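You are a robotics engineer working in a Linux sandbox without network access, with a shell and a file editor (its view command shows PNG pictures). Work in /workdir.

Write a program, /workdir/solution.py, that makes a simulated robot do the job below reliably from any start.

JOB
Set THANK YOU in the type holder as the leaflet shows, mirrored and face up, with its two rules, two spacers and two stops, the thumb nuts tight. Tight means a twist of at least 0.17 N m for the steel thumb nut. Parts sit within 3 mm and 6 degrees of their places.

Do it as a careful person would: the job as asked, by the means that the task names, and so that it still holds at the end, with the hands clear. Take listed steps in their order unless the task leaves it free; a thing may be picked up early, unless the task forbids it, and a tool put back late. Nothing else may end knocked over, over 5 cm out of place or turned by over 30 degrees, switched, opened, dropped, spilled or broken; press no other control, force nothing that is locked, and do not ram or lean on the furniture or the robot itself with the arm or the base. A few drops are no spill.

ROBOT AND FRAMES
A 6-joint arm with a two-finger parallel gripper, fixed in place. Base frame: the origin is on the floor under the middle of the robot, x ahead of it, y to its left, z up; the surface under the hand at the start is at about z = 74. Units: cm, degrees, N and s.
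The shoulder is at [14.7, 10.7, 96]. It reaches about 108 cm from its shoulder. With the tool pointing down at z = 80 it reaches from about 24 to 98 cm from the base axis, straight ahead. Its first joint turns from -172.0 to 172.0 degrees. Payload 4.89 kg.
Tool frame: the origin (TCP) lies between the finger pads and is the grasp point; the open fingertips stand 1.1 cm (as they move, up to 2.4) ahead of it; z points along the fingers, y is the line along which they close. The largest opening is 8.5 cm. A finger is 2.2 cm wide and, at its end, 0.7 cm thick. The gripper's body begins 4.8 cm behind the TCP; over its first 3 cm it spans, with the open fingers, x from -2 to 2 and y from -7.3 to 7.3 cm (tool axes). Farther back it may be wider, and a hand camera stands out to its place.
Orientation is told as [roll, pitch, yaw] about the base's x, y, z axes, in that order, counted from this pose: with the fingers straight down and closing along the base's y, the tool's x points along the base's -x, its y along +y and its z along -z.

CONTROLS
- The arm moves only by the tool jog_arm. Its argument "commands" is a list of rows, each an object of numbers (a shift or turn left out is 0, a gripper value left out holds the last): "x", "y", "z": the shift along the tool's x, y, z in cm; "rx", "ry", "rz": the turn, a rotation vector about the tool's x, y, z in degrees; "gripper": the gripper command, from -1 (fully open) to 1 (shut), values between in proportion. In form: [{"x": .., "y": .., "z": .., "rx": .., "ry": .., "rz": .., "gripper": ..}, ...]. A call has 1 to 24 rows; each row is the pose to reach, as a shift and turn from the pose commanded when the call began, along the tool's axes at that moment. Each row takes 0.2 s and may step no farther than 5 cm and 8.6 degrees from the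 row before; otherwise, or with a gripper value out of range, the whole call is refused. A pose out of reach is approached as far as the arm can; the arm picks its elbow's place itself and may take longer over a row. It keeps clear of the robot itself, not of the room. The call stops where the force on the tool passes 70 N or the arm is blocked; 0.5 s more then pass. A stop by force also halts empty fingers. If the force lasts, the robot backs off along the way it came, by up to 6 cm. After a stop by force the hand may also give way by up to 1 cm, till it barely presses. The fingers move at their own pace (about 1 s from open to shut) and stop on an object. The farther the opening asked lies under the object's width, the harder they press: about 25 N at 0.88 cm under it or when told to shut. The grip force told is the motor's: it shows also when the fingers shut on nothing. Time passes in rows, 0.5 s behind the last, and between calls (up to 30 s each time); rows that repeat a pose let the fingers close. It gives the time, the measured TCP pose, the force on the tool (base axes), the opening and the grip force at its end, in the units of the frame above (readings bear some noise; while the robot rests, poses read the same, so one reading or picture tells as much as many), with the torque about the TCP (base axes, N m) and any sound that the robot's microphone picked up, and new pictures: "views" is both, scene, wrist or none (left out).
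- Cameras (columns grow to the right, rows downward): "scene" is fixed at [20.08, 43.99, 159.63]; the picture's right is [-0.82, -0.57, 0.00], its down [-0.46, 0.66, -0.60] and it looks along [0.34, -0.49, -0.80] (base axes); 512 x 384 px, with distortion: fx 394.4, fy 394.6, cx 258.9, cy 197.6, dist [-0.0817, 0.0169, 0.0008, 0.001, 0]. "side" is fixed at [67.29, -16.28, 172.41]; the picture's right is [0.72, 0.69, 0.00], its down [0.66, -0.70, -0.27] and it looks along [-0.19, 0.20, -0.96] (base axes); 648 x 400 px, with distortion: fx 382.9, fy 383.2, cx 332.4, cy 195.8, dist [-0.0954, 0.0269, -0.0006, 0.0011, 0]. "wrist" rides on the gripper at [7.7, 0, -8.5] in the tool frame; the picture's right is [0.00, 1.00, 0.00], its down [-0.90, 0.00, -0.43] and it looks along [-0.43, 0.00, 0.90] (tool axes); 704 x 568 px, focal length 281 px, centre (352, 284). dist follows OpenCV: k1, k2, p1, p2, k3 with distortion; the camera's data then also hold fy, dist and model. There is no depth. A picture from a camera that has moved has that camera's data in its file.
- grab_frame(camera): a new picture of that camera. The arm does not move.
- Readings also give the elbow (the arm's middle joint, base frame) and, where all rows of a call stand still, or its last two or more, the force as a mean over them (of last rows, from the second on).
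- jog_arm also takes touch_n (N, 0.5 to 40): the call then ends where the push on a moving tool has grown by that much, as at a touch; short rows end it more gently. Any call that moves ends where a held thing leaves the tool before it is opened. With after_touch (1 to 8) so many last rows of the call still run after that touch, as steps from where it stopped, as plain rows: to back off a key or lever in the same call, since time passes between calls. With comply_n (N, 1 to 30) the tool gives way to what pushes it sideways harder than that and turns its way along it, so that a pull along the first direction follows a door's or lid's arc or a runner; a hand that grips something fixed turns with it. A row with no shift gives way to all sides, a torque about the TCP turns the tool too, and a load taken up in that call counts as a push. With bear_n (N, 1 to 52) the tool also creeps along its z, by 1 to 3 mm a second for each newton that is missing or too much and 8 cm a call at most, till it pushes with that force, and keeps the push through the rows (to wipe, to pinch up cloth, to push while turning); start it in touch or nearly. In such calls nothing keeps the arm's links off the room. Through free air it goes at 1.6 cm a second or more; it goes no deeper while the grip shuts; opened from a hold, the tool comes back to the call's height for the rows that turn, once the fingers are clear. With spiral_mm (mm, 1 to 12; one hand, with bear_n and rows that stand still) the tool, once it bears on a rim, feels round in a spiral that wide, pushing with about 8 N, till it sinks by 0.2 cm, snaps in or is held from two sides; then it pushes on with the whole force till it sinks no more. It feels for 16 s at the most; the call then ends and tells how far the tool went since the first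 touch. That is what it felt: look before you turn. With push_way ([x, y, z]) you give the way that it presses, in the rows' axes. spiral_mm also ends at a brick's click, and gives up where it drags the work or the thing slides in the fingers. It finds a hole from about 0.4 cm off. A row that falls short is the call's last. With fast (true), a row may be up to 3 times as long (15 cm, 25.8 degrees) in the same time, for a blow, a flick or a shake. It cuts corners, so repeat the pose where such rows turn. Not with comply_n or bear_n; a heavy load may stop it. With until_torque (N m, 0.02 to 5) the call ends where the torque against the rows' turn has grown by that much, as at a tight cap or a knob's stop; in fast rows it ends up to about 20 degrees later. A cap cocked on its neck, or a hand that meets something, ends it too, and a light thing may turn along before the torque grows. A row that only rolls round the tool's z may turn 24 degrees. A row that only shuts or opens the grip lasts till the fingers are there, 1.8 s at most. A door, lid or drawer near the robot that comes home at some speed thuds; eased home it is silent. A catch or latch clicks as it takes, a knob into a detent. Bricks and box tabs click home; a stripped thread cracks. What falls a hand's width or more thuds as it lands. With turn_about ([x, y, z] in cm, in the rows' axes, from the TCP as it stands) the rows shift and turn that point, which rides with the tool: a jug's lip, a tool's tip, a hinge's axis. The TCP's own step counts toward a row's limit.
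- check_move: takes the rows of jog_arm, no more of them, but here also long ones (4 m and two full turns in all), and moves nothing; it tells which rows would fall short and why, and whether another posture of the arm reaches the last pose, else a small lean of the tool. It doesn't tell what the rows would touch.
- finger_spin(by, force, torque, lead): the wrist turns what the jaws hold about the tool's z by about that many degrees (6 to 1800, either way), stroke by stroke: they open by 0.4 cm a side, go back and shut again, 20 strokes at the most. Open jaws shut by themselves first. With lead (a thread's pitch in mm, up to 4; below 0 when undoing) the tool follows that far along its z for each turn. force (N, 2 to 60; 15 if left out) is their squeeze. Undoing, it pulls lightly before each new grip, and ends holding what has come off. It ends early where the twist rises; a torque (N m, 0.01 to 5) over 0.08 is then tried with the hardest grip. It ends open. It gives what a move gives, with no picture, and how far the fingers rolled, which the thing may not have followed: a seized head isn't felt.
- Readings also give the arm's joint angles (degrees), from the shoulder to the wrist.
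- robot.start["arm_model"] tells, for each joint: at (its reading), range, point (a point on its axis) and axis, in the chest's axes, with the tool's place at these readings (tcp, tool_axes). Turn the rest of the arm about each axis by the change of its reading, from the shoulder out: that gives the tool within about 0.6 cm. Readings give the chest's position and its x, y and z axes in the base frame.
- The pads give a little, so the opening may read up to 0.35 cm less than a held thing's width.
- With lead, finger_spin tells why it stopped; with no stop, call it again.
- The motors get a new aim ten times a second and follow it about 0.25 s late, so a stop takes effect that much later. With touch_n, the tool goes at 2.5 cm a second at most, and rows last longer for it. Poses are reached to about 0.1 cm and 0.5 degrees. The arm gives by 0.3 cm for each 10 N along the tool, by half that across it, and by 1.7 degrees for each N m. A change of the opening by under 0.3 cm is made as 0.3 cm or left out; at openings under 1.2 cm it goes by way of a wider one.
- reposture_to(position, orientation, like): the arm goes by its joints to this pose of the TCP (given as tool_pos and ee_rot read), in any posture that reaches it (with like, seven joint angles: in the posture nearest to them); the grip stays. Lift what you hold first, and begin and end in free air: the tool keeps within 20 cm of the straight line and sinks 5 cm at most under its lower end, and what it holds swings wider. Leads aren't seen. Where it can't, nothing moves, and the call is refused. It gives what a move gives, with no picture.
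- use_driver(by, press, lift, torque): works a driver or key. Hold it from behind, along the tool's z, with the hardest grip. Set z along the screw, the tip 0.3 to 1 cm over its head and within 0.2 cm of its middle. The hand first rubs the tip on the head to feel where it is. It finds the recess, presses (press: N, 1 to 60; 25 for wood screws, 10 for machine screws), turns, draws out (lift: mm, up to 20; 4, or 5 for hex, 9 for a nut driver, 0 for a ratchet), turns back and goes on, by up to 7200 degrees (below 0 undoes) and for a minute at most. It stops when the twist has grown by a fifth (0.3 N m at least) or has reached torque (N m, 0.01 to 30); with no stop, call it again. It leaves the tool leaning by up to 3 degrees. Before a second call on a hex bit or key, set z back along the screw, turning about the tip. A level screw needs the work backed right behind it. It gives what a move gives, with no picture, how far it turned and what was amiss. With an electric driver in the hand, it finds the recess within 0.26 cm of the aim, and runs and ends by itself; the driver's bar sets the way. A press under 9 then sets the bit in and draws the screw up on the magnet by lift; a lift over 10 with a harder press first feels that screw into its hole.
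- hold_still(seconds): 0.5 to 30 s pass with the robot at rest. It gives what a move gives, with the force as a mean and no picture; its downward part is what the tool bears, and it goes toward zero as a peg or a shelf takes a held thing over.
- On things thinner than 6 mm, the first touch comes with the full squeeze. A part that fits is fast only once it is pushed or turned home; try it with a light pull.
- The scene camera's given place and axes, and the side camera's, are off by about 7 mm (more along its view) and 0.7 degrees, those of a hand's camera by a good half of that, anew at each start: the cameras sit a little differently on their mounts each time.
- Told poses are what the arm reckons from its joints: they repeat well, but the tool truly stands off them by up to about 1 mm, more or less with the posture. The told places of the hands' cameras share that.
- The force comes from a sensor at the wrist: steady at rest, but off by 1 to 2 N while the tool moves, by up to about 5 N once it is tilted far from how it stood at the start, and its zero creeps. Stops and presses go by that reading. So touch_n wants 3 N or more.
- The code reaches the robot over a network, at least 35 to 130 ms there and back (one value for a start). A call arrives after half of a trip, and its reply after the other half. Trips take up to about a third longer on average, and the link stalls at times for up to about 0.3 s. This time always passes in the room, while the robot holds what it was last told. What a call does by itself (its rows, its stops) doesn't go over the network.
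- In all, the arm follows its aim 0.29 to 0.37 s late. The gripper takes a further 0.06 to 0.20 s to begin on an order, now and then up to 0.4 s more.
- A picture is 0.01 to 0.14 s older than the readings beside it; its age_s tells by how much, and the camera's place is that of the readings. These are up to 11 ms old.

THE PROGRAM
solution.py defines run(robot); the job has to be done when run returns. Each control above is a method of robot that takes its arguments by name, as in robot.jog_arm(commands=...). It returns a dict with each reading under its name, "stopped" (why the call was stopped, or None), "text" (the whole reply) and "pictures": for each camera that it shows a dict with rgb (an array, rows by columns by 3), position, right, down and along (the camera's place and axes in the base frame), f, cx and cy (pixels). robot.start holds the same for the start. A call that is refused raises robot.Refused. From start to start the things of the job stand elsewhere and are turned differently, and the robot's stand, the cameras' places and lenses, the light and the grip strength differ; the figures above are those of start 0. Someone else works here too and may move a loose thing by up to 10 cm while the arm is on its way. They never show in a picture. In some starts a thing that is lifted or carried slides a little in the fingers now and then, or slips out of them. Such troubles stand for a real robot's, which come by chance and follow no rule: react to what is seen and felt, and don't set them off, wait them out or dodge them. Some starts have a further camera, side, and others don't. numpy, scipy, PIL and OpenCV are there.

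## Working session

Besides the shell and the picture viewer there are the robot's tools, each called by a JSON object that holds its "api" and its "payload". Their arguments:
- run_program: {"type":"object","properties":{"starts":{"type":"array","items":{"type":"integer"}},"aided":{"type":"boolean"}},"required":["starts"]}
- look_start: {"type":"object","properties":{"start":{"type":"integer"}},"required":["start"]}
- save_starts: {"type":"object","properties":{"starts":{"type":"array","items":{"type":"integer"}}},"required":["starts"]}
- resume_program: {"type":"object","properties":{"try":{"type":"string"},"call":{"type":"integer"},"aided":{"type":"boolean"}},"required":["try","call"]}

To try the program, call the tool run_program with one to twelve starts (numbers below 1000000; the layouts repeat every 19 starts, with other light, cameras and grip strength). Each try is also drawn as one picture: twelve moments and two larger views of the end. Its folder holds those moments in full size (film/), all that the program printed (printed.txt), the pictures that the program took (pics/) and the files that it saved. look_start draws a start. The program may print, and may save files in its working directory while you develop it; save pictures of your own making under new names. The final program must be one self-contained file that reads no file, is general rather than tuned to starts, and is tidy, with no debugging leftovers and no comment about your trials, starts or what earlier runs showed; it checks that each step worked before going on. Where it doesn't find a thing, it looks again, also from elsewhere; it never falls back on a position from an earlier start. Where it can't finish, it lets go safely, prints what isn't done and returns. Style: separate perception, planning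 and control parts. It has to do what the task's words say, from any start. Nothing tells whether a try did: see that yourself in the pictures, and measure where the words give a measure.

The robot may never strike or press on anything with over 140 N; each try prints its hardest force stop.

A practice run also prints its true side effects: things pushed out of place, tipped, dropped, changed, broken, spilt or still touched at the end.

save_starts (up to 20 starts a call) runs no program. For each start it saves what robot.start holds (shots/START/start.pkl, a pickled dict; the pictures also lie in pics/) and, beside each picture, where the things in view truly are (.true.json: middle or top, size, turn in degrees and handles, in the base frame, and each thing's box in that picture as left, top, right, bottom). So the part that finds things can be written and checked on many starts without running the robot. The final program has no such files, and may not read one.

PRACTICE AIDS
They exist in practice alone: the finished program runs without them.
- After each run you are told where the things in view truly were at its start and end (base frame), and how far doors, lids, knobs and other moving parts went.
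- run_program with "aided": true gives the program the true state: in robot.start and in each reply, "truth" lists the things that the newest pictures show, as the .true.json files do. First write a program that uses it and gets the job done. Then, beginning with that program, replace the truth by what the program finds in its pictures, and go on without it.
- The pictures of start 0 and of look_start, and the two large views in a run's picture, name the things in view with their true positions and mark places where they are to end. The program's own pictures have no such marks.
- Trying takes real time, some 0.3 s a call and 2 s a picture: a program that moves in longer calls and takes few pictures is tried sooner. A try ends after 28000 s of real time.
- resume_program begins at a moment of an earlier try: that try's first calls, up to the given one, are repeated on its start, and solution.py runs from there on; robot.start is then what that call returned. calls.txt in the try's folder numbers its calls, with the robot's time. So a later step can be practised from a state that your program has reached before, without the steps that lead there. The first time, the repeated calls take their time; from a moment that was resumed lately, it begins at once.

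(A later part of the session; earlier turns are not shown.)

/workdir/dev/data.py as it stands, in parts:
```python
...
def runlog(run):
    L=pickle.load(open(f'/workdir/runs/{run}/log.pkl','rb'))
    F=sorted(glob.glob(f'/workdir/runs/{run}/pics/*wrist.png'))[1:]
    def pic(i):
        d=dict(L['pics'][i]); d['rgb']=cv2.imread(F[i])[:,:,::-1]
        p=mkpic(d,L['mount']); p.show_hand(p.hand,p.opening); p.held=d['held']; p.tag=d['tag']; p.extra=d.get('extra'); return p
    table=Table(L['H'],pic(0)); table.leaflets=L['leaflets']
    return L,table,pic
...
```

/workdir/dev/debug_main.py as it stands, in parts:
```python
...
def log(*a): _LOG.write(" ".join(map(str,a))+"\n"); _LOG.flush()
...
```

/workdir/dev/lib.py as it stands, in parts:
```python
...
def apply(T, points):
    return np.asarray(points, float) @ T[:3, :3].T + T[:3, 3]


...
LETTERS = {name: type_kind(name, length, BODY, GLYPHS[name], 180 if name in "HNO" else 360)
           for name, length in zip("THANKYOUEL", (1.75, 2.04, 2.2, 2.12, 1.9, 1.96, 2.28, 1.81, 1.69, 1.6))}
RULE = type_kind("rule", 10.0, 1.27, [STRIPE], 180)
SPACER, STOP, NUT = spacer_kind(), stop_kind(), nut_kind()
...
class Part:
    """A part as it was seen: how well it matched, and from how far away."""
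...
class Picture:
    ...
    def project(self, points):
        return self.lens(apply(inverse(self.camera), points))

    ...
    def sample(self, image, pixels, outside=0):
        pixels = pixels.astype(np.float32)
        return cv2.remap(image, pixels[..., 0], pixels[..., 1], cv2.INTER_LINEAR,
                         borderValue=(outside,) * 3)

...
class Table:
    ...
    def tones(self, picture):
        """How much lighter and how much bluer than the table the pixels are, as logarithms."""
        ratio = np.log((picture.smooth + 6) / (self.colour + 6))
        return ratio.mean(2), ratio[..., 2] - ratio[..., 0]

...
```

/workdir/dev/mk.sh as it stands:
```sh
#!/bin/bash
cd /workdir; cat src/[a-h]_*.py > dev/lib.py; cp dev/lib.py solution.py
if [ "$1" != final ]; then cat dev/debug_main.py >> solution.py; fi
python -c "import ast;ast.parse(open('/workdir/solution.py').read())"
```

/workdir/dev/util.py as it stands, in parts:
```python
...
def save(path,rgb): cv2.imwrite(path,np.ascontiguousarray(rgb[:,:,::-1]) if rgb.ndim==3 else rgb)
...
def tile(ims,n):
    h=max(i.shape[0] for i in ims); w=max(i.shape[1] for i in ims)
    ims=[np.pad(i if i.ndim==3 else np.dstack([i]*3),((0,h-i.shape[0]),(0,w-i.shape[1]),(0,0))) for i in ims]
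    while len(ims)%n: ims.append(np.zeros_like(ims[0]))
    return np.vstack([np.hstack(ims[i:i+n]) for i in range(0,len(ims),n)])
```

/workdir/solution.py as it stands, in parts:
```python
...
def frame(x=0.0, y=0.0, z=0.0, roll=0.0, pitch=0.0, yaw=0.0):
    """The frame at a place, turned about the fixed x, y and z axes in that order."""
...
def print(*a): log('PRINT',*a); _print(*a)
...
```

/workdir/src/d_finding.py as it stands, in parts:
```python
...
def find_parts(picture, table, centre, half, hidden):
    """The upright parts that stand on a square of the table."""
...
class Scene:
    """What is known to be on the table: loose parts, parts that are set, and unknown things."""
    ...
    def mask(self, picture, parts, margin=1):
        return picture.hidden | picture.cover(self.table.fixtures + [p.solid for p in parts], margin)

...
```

View /workdir/pics/t.png

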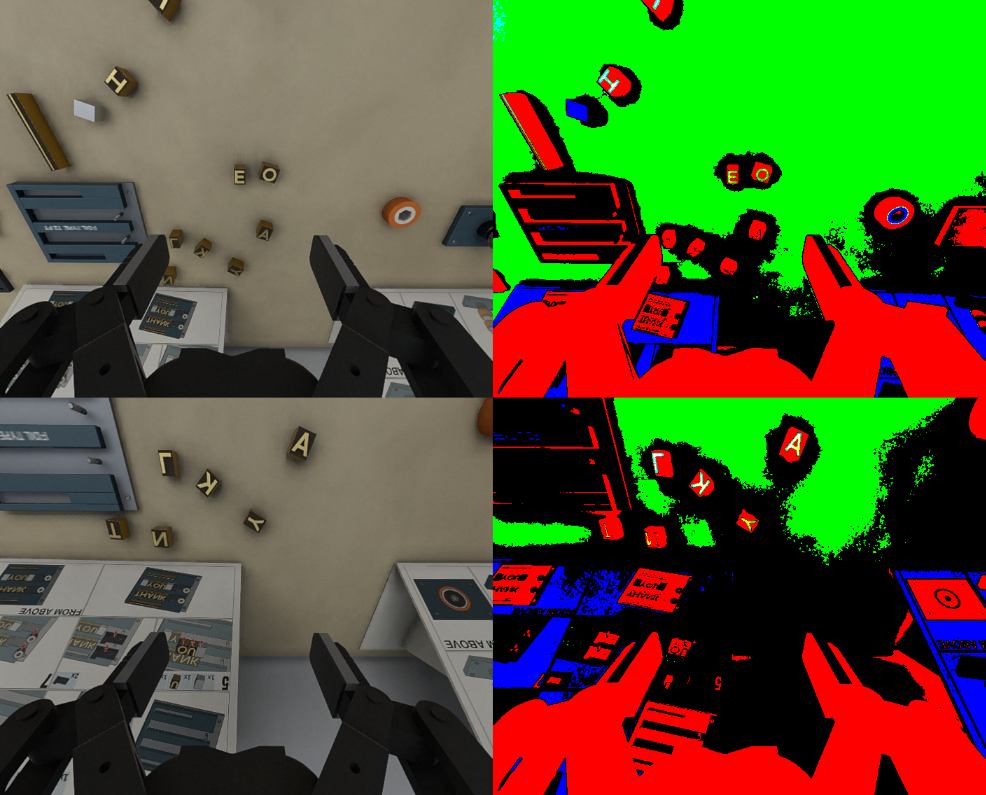

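```bash
cd /workdir && sed -i 's/ | ((light > 0.15) \& (blue < 0.05))/ | ((light > cv2.blur(light, (31, 31)) + 0.3) \& (blue < 0.05))/' src/d_finding.py && bash dev/mk.sh; cat dev/drop_main.py >> solution.py; cd dev; cat > t1.py <<'EOF'
from data import *
L,table,pic=runlog('012_start2')
for i,k,T in ((27,'N',frame(92.3,3.45,74.03,yaw=-112.8)),(44,'U',frame(78.06,-3.5,74.03,yaw=-117.9))):
    p=pic(i); sc=Scene(table); hid=sc.mask(p,[])
    print([(q.kind.name,round(q.quality,2)) for q in find_parts(p,table,T[:2,3],11,hid)])
EOF
python t1.py; python t_det.py 2>&1 | head -12 | cut -c1-200
```

```text
[('N', np.float64(0.92))]
[('U', np.float64(0.94)), ('E', np.float64(0.8))]
0 6.9 2 missing [] bad []
1 8.4 2 missing [] bad []
2 6.1 2 missing [] bad []
4 7.8 2 missing [] bad []
5 8.7 2 missing [] bad []
6 9.8 2 missing [('rule', [39.0, -0.0])] bad [('rule', 0.58, [40.0, 0.0], 0.7)]
8 8.0 2 missing [] bad []
10 10.2 2 missing [] bad [('L', 0.58, [-3.0, 9.0], 2.7)]
11 7.2 2 missing [] bad []
13 7.4 2 missing [] bad []
15 6.6 2 missing [] bad []
17 6.5 2 missing [('U', [-19.0, -29.0])] bad []
```

{"api": "run_program", "payload": {"starts": [7,9,10,14], "aided": true}}

```text
start 7: the program ran to its end; ended at 525 s after 334 calls; force stops 0; side effects: none; picture: runs/018_start7/film.png
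truly, at the start (base frame, cm): brass letter t middle [50.0, 13.9, 75.2], turned 31.0 degrees; brass letter h middle [56.6, 6.1, 75.2], turned -159.0 degrees; brass letter a middle [47.8, -8.3, 75.2], turned -176.0 degrees; brass letter n middle [42.4, -8.0, 75.2], turned -131.0 degrees; brass letter k middle [51.4, 7.0, 75.2], turned 120.0 degrees; blank spacer middle [61.0, -39.1, 75.0], turned -85.0 degrees; brass letter y middle [69.9, -22.7, 75.2], turned 92.0 degrees; brass letter o middle [68.9, 20.0, 75.2], turned 144.0 degrees; brass letter u middle [55.3, 14.8, 75.2], turned -109.0 degrees; blank spacer middle [50.1, -16.1, 75.0], turned -76.0 degrees; brass rule middle [39.1, -21.1, 75.2], turned -179.0 degrees; line stop middle [62.8, -28.5, 75.0], turned 73.0 degrees; brass rule middle [50.8, -31.3, 75.2], turned 164.0 degrees; line stop middle [71.6, -40.8, 75.0], turned -86.0 degrees; steel thumb nut middle [61.7, -44.9, 74.6], turned -5.0 degrees; steel thumb nut middle [70.6, -32.8, 74.6], turned -160.0 degrees
truly, at the end (base frame, cm): brass letter t middle [64.3, -15.7, 75.8], turned -90.0 degrees; brass letter h middle [64.3, -13.8, 75.8], turned -90.0 degrees; brass letter a middle [64.3, -11.7, 75.8], turned -90.0 degrees; brass letter n middle [64.3, -9.5, 75.8], turned -90.0 degrees; brass letter k middle [64.3, -7.5, 75.8], turned -90.0 degrees; blank spacer middle [67.6, -42.5, 75.3], turned 149.0 degrees; brass letter y middle [64.0, -26.9, 75.0], turned -180.0 degrees; brass letter o middle [57.3, 7.1, 75.1], turned -80.0 degrees; brass letter u middle [63.5, 13.4, 75.2], turned -113.0 degrees; blank spacer middle [47.2, -3.9, 75.0], turned -161.0 degrees; brass rule middle [40.1, -20.2, 75.1], turned -116.0 degrees; line stop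 middle [57.4, -27.3, 75.0], turned -88.0 degrees; brass rule middle [61.3, -8.3, 77.2], turned -148.0 degrees; line stop middle [71.6, -40.8, 75.0], turned -86.0 degrees; steel thumb nut middle [49.0, -46.2, 74.6], turned 34.0 degrees; steel thumb nut middle [69.1, -29.1, 74.6], turned -160.0 degrees
A on the first line's side: the part slipped out of the fingers

start 9: the program ran to its end; ended at 505 s after 324 calls; force stops 0; side effects: none; picture: runs/018_start9/film.png
truly, at the start (base frame, cm): brass letter t middle [69.4, 33.4, 75.2], turned -70.0 degrees; brass letter h middle [51.8, 13.6, 75.2], turned -172.0 degrees; brass letter a middle [45.9, 4.3, 75.2], turned 109.0 degrees; brass letter n middle [58.6, 17.7, 75.2], turned -30.0 degrees; brass letter k middle [38.5, 15.4, 75.2], turned 150.0 degrees; blank spacer middle [55.5, -34.8, 75.0], turned 59.0 degrees; brass letter y middle [40.7, 9.1, 75.2], turned 11.0 degrees; brass letter o middle [52.2, -11.9, 75.2], turned 16.0 degrees; brass letter u middle [57.8, 24.2, 75.2], turned -76.0 degrees; blank spacer middle [67.7, -35.2, 75.0], turned 106.0 degrees; brass rule middle [40.3, -11.8, 75.2], turned 141.0 degrees; line stop middle [46.8, -1.9, 75.0], turned -57.0 degrees; brass rule middle [89.2, -36.0, 75.2], turned -57.0 degrees; line stop middle [64.2, -20.8, 75.0], turned 49.0 degrees; steel thumb nut middle [80.5, -30.4, 74.6], turned 108.0 degrees; steel thumb nut middle [47.1, -33.3, 74.6], turned -52.0 degrees
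truly, at the end (base frame, cm): brass letter t middle [64.3, -5.7, 75.8], turned -90.0 degrees; brass letter h middle [64.3, -3.8, 75.8], turned 90.0 degrees; brass letter a middle [64.3, -1.7, 75.8], turned -90.0 degrees; brass letter n middle [64.3, 0.5, 75.8], turned -90.0 degrees; brass letter k middle [64.3, 2.6, 75.8], turned -91.0 degrees; blank spacer middle [59.7, -5.6, 75.6], turned 90.0 degrees; brass letter y middle [41.5, 8.4, 75.2], turned -95.0 degrees; brass letter o middle [57.4, -19.5, 75.2], turned 86.0 degrees; brass letter u middle [64.5, 6.7, 76.0], turned -178.0 degrees; blank spacer middle [61.7, 17.0, 75.0], turned -21.0 degrees; brass rule middle [43.8, -4.6, 74.6], turned 99.0 degrees; line stop middle [50.7, 3.5, 75.0], turned -76.0 degrees; brass rule middle [54.3, -33.1, 74.6], turned -110.0 degrees; line stop middle [65.4, -13.5, 75.0], turned -96.0 degrees; steel thumb nut middle [85.8, -37.1, 74.6], turned 108.0 degrees; steel thumb nut middle [49.6, -20.8, 75.2], turned 22.0 degrees

start 10: the program ran to its end; ended at 517 s after 336 calls; force stops 0; side effects: none; picture: runs/018_start10/film.png
truly, at the start (base frame, cm): brass letter t middle [67.1, 13.1, 75.2], turned 18.0 degrees; brass letter h middle [60.8, -12.9, 75.2], turned -113.0 degrees; brass letter a middle [57.2, 39.1, 75.2], turned 136.0 degrees; brass letter n middle [59.4, 17.8, 75.2], turned 11.0 degrees; brass letter k middle [38.1, 23.6, 75.2], turned -19.0 degrees; blank spacer middle [56.8, -22.4, 75.0], turned 153.0 degrees; brass letter y middle [65.9, 26.9, 75.2], turned -163.0 degrees; brass letter o middle [50.5, 18.3, 75.2], turned 118.0 degrees; brass letter u middle [73.3, 5.8, 75.2], turned -63.0 degrees; blank spacer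 middle [51.2, -10.1, 75.0], turned -32.0 degrees; brass rule middle [76.1, -25.0, 75.2], turned 151.0 degrees; line stop middle [72.6, 12.2, 75.0], turned 90.0 degrees; brass rule middle [38.2, -18.6, 75.2], turned -56.0 degrees; line stop middle [46.7, 6.7, 75.0], turned -92.0 degrees; steel thumb nut middle [70.1, -36.8, 74.6], turned 29.0 degrees; steel thumb nut middle [51.8, -19.0, 74.6], turned 38.0 degrees
truly, at the end (base frame, cm): brass letter t middle [64.3, -5.7, 75.8], turned -90.0 degrees; brass letter h middle [64.3, -3.8, 75.8], turned -90.0 degrees; brass letter a middle [64.3, -1.7, 75.8], turned -90.0 degrees; brass letter n middle [64.3, 0.5, 75.8], turned -90.0 degrees; brass letter k middle [49.2, 14.3, 74.9], turned 94.0 degrees; blank spacer middle [51.8, -26.4, 75.0], turned 82.0 degrees; brass letter y middle [66.7, 30.4, 75.0], turned 81.0 degrees; brass letter o middle [50.6, 27.2, 75.1], turned -114.0 degrees; brass letter u middle [75.0, -3.3, 75.2], turned -56.0 degrees; blank spacer middle [50.2, -15.6, 75.0], turned 120.0 degrees; brass rule middle [59.7, -0.1, 75.2], turned 89.0 degrees; line stop middle [61.7, -17.4, 75.0], turned -85.0 degrees; brass rule middle [66.1, 4.8, 76.2], turned -153.0 degrees; line stop middle [43.4, -2.7, 75.0], turned -118.0 degrees; steel thumb nut middle [59.3, -36.6, 74.6], turned -98.0 degrees; steel thumb nut middle [60.6, -0.7, 76.5], turned 33.0 degrees

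start 14: the program ran to its end; ended at 524 s after 341 calls; force stops 0; side effects: none; picture: runs/018_start14/film.png
truly, at the start (base frame, cm): brass letter t middle [47.9, -9.1, 75.2], turned -60.0 degrees; brass letter h middle [47.9, 2.3, 75.2], turned -125.0 degrees; brass letter a middle [72.2, 17.5, 75.2], turned -91.0 degrees; brass letter n middle [54.9, -8.3, 75.2], turned -56.0 degrees; brass letter k middle [75.9, 28.2, 75.2], turned -54.0 degrees; blank spacer middle [71.8, -22.7, 75.0], turned -71.0 degrees; brass letter y middle [52.8, 5.8, 75.2], turned 126.0 degrees; brass letter o middle [76.7, 1.3, 75.2], turned -85.0 degrees; brass letter u middle [62.6, 9.3, 75.2], turned -106.0 degrees; blank spacer middle [64.8, -24.4, 75.0], turned 45.0 degrees; brass rule middle [61.4, -47.9, 75.2], turned 31.0 degrees; line stop middle [44.7, -24.9, 75.0], turned -169.0 degrees; brass rule middle [73.8, -32.4, 75.2], turned 25.0 degrees; line stop middle [56.6, -27.2, 75.0], turned -166.0 degrees; steel thumb nut middle [76.5, -17.7, 74.6], turned -154.0 degrees; steel thumb nut middle [87.3, -46.4, 74.6], turned 103.0 degrees
truly, at the end (base frame, cm): brass letter t middle [69.3, -15.7, 75.8], turned -90.0 degrees; brass letter h middle [69.3, -13.8, 75.8], turned -90.0 degrees; brass letter a middle [69.3, -11.7, 75.8], turned -90.0 degrees; brass letter n middle [69.3, -9.5, 75.8], turned -90.0 degrees; brass letter k middle [69.3, -7.5, 75.8], turned -90.0 degrees; blank spacer middle [68.4, -30.7, 75.0], turned -49.0 degrees; brass letter y middle [58.1, 2.0, 75.3], turned 149.0 degrees; brass letter o middle [61.4, 7.5, 75.1], turned 54.0 degrees; brass letter u middle [55.1, -5.4, 74.9], turned 127.0 degrees; blank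 spacer middle [58.8, -26.2, 75.0], turned 93.0 degrees; brass rule middle [46.6, -37.0, 74.6], turned 91.0 degrees; line stop middle [47.4, -25.3, 75.0], turned -109.0 degrees; brass rule middle [69.8, -39.3, 74.6], turned 105.0 degrees; line stop middle [69.8, -11.2, 77.9], turned -156.0 degrees; steel thumb nut middle [53.6, -21.6, 74.6], turned 140.0 degrees; steel thumb nut middle [58.8, -36.2, 74.6], turned 102.0 degrees
T on the first line's side: the fingers missed the T
```

```bash
cd /workdir && for s in 7 9 10 14; do grep -h "DROP\|TROUBLE" runs/018_start$s/log.txt | sed 's/  */ /g; s/DROP//' | tr '\n' ';'; echo; done; cd dev; cat > drops.py <<'EOF'
from data import *
KINDS={k.name:k for k in list(LETTERS.values())+[RULE,SPACER,STOP,NUT]}
def samples(runs=('018_start7','018_start9','018_start10','018_start14')):
    for run in runs:
        L,table,pic=runlog(run)
        for i,d in enumerate(L['pics']):
            e=d.get('extra')
            if e:
                sc=Scene(table)
                sc.loose=[Part(KINDS[n],T) for n,T in e['loose']]
                sc.set=[Part(KINDS[n],T) for n,T in e['set'] if n!='junk']
                sc.junk=[T for n,T in e['set'] if n=='junk']
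                yield run,i,e,sc,(lambda i=i,pic=pic:[pic(j) for j in range(i,i+5)])
def crop(p,c,im=None,r=45,z=2):
    u,v=np.int32(p.project(np.array(c,float))); im=p.rgb if im is None else im
    im=cv2.copyMakeBorder(im,200,200,200,200,0); u=np.clip(u,-100,800)+200; v=np.clip(v,-100,660)+200
    return cv2.resize(im[v-r:v+r,u-r:u+r],None,fx=z,fy=z,interpolation=cv2.INTER_CUBIC)
EOF
cat > t1.py <<'EOF'
from drops import *
ims=[]
for run,i,e,sc,P in samples():
    P=P(); c=e['truth']['centre']
    im=np.hstack([crop(P[j],c,r=48,z=1.6) for j in (1,)]); im=np.uint8(255*(im/255.)**0.75)
    cv2.putText(im,f"{run[9:]}:{i} {e['kind']} {e['truth']['tilt']}",(2,11),0,0.4,(255,0,0),1); ims.append(im)
save('/workdir/pics/t.png',tile(ims,9))
EOF
python t1.py
```

```text
 31 rule [-8.3 -0.7 3.2] tilt 96 moved 4.2;TROUBLE the fingers missed the U; 37 U [-30. 1.5 1.2] tilt 0 moved 8.2;TROUBLE the part slipped out of the fingers; 43 nut [12.5 7.1 0.6] tilt 0 moved 4.3; 49 stop [10.7 -4.6 1. ] tilt 0 moved 0.3; 55 nut [ 29.6 -13. 0.6] tilt 0 moved 9.3; 61 spacer [-12.7 -14.8 1. ] tilt 90 moved 3.9; 67 Y [10.3 2. 1. ] tilt 90 moved 2.7; 73 spacer [25.9 5.6 1.3] tilt 90 moved 4.8; 79 rule [ 3.6 -21.9 1.1] tilt 160 moved 5.0;TROUBLE the stop is no longer where it was; 85 stop [24.2 9.6 1. ] tilt 0 moved 0.1; 91 O [-23.7 -4.7 1.1] tilt 90 moved 1.5;
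 32 U [-3.8 2. 4.2] tilt 0 moved 0.8; 38 spacer [-23.7 -0.2 1.1] tilt 0 moved 9.2; 44 stop [-10.2 -11.2 1.1] tilt 0 moved 2.0;TROUBLE the fingers missed the nut; 50 nut [30.4 23.9 0.7] tilt 0 moved 8.6; 56 Y [-15.1 -20.4 1.3] tilt 0 moved 1.6; 62 rule [ -2.1 -18.1 0.7] tilt 90 moved 1.2; 68 rule [26.4 -7.6 0.7] tilt 90 moved 2.8; 74 nut [ 14.1 -12.3 1.3] tilt 90 moved 4.3; 80 O [12.8 -4.5 1.3] tilt 0 moved 1.8; 86 stop [6.8 3.5 1.1] tilt 0 moved 0.2;
 26 rule [-6.5 -2.3 1.3] tilt 90 moved 4.7; 32 rule [-11.4 4.1 2.3] tilt 90 moved 6.6; 38 nut [-5.9 -1.4 2.6] tilt 180 moved 5.2;TROUBLE the fingers touched something beside the U; 44 U [-12.4 11.3 1.3] tilt 0 moved 0.3; 50 spacer [ 9. -11.8 1.1] tilt 180 moved 4.6; 56 stop [10.8 -0.3 1.1] tilt 0 moved 1.1; 62 spacer [ 19.8 -10.2 1.1] tilt 0 moved 1.4; 68 O [-33.8 -11.4 1.2] tilt 90 moved 4.2; 74 K [-20.9 -12.8 1. ] tilt 90 moved 3.0; 80 stop [ -3.9 -18.6 1.1] tilt 0 moved 1.6; 86 Y [-37. 4.7 1.1] tilt 90 moved 0.6; 92 nut [30. -2.7 0.7] tilt 180 moved 5.1;
 31 stop [-5.4 2.8 3.9] tilt 0 moved 0.4; 37 O [-24.1 -5.6 1.1] tilt 90 moved 9.4; 43 U [-11.2 -11.9 0.9] tilt 90 moved 3.4;TROUBLE the part slipped out of the fingers; 49 Y [-18.6 -8.9 1.3] tilt 90 moved 7.5; 55 nut [ 5. -13.4 0.6] tilt 0 moved 8.8; 61 rule [22.7 2.8 0.6] tilt 90 moved 2.9; 67 spacer [14.1 1.4 1. ] tilt 90 moved 2.4; 73 stop [ 8.7 -19.6 1. ] tilt 0 moved 0.5; 79 nut [19.6 -8.2 0.6] tilt 0 moved 4.2; 85 spacer [ 9.6 -8.2 1. ] tilt 0 moved 0.1; 91 rule [ 20.4 -20.4 0.6] tilt 90 moved 0.8;
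```

View /workdir/pics/t.png

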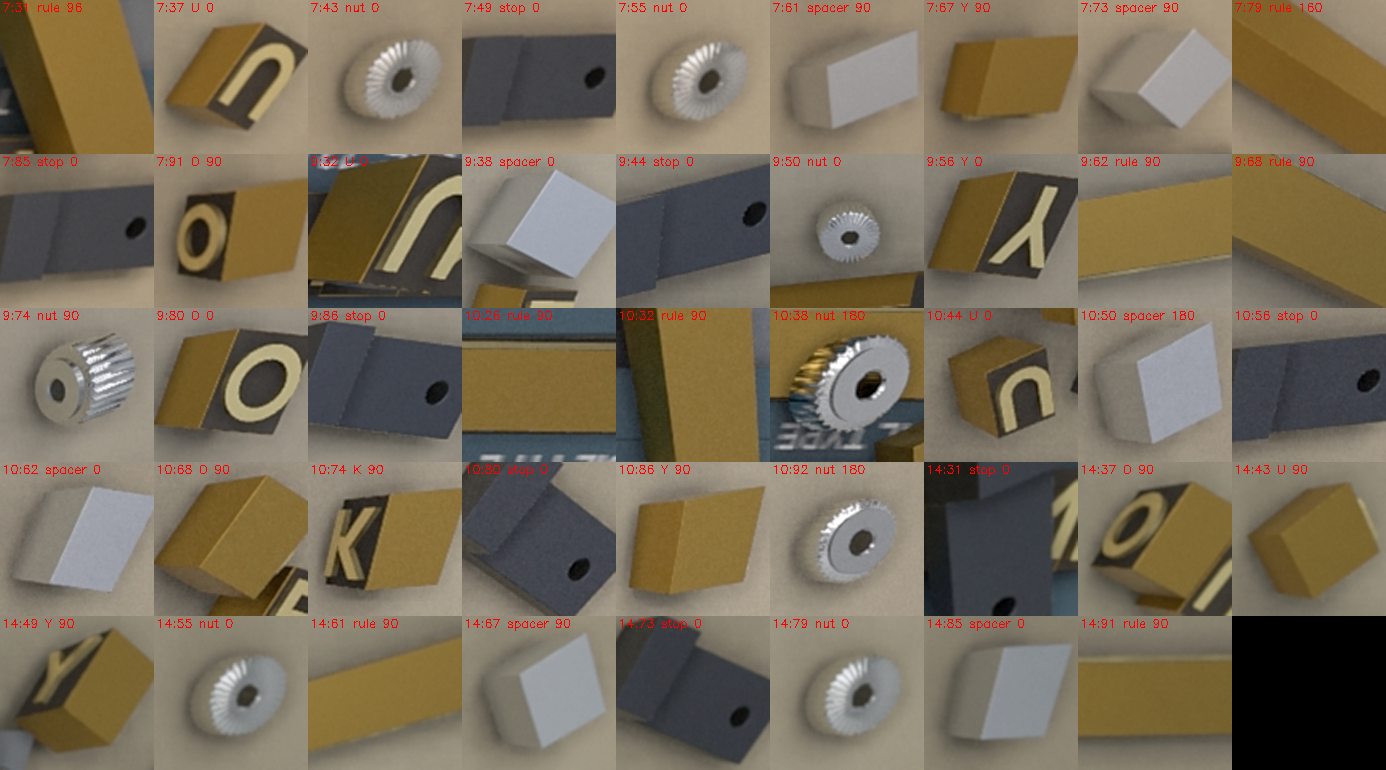

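```bash
cd /workdir/dev && cat > t1.py <<'EOF'
from drops import *
import collections
R=collections.defaultdict(list)
def tone(p,tb,pts):
    l,b=tb.tones(p); r=np.log((p.smooth+6)/(tb.colour+6)); g=r[...,1]-(r[...,0]+r[...,2])/2
    px=p.project(pts)[None]; ok=p.sample(np.float32(p.hidden==0),px)[0]>0.9
    if ok.any(): return [np.median(p.sample(np.float32(x),px)[0][ok]) for x in (l,b,g)]
for run,i,e,sc,P in samples():
    P=P(); t=e['truth']; tb=sc.table
    for p in P:
        top=np.array([*t['centre'][:2],t['foot_top_z'][1]-(1 if e['kind']=='stop' else 0)])+[[0.5,0,0],[-0.5,0,0],[0,.5,0],[0,-.5,0]]
        k=e['kind'] if len(e['kind'])>1 and e['kind']!='rule' else 'brass' if t['tilt']>45 else None
        for name,pts in ((k,top),('rail',apply(tb.holder,[(x,y,1.6) for x in (-14,-12) for y in (4.5,-4.5)])),('floor',apply(tb.holder,[(-17.2,y,.6) for y in (-3,0,3)]+[(-13,2.3,.6)]))):
            v=tone(p,tb,pts)
            if name and v: R[name,run[9:]].append(v)
for k in sorted(R):
    a=np.array(R[k]); print(k,len(a),*[np.round(np.percentile(a[:,j],[5,50,95]),2) for j in range(3)])
ims=[]
for run,i,e,sc,P in samples():
    if (run[9:],i) in (('10',92),('9',74),('14',55)):
        ims+=[np.uint8(255*(crop(p,e['truth']['centre'],r=32,z=4)/255.)**0.75) for p in P()]
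save('/workdir/pics/t.png',tile(ims,5))
EOF
python t1.py
```

```text
('brass', '10') 25 [-0.6  -0.41 -0.03] [-0.89 -0.86 -0.83] [0.24 0.25 0.27]
('brass', '14') 25 [-0.68 -0.46 -0.13] [-0.89 -0.88 -0.83] [0.25 0.26 0.27]
('brass', '7') 20 [-0.69 -0.36  0.01] [-0.93 -0.87 -0.63] [0.17 0.25 0.27]
('brass', '9') 10 [-0.6  -0.3  -0.11] [-0.88 -0.86 -0.83] [0.25 0.26 0.26]
('floor', '10') 35 [-0.61 -0.31  0.07] [-0.85  0.31  0.33] [-0.05 -0.04  0.25]
('floor', '14') 26 [-0.62 -0.38 -0.16] [0.31 0.32 0.48] [-0.05 -0.05 -0.01]
('floor', '7') 27 [-0.72 -0.39  0.02] [-0.89  0.32  0.4 ] [-0.06 -0.05  0.26]
('floor', '9') 25 [-1.69 -0.37 -0.12] [-0.97  0.31  0.46] [-0.05 -0.04  0.3 ]
('nut', '10') 10 [-0.09  0.28  0.72] [0.2  0.22 0.24] [-0.03 -0.03 -0.03]
('nut', '14') 10 [-0.11  0.36  0.49] [0.22 0.23 0.25] [-0.05 -0.05 -0.04]
('nut', '7') 10 [-0.17  0.27  0.66] [0.24 0.25 0.3 ] [-0.05 -0.04 -0.04]
('nut', '9') 10 [-0.08  0.04  0.23] [0.   0.19 0.23] [-0.04 -0.03  0.  ]
('rail', '10') 36 [-1.14 -0.55 -0.38] [-0.59  0.54  0.61] [-0.01  0.03  0.17]
('rail', '14') 27 [-0.7  -0.6  -0.51] [0.53 0.62 0.64] [0.01 0.02 0.04]
('rail', '7') 27 [-0.78 -0.61 -0.43] [-0.73  0.59  0.63] [-0.01  0.02  0.2 ]
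('rail', '9') 23 [-0.78 -0.61 -0.45] [-0.04  0.59  0.63] [0.01 0.03 0.11]
('spacer', '10') 10 [0.1  0.38 0.48] [0.26 0.27 0.3 ] [-0.05 -0.04 -0.04]
('spacer', '14') 10 [0.01 0.28 0.36] [0.28 0.28 0.3 ] [-0.05 -0.05 -0.05]
('spacer', '7') 10 [0.01 0.22 0.52] [0.29 0.3  0.3 ] [-0.06 -0.06 -0.05]
('spacer', '9') 5 [0.05 0.16 0.47] [0.27 0.28 0.28] [-0.04 -0.04 -0.04]
('stop', '10') 10 [-0.94 -0.8  -0.51] [0.34 0.35 0.39] [-0.07 -0.06 -0.05]
('stop', '14') 10 [-1.09 -0.85 -0.66] [0.36 0.37 0.4 ] [-0.07 -0.06 -0.06]
('stop', '7') 10 [-0.96 -0.85 -0.53] [0.36 0.38 0.38] [-0.08 -0.07 -0.07]
('stop', '9') 10 [-0.95 -0.83 -0.59] [0.35 0.37 0.38] [-0.06 -0.06 -0.05]
```

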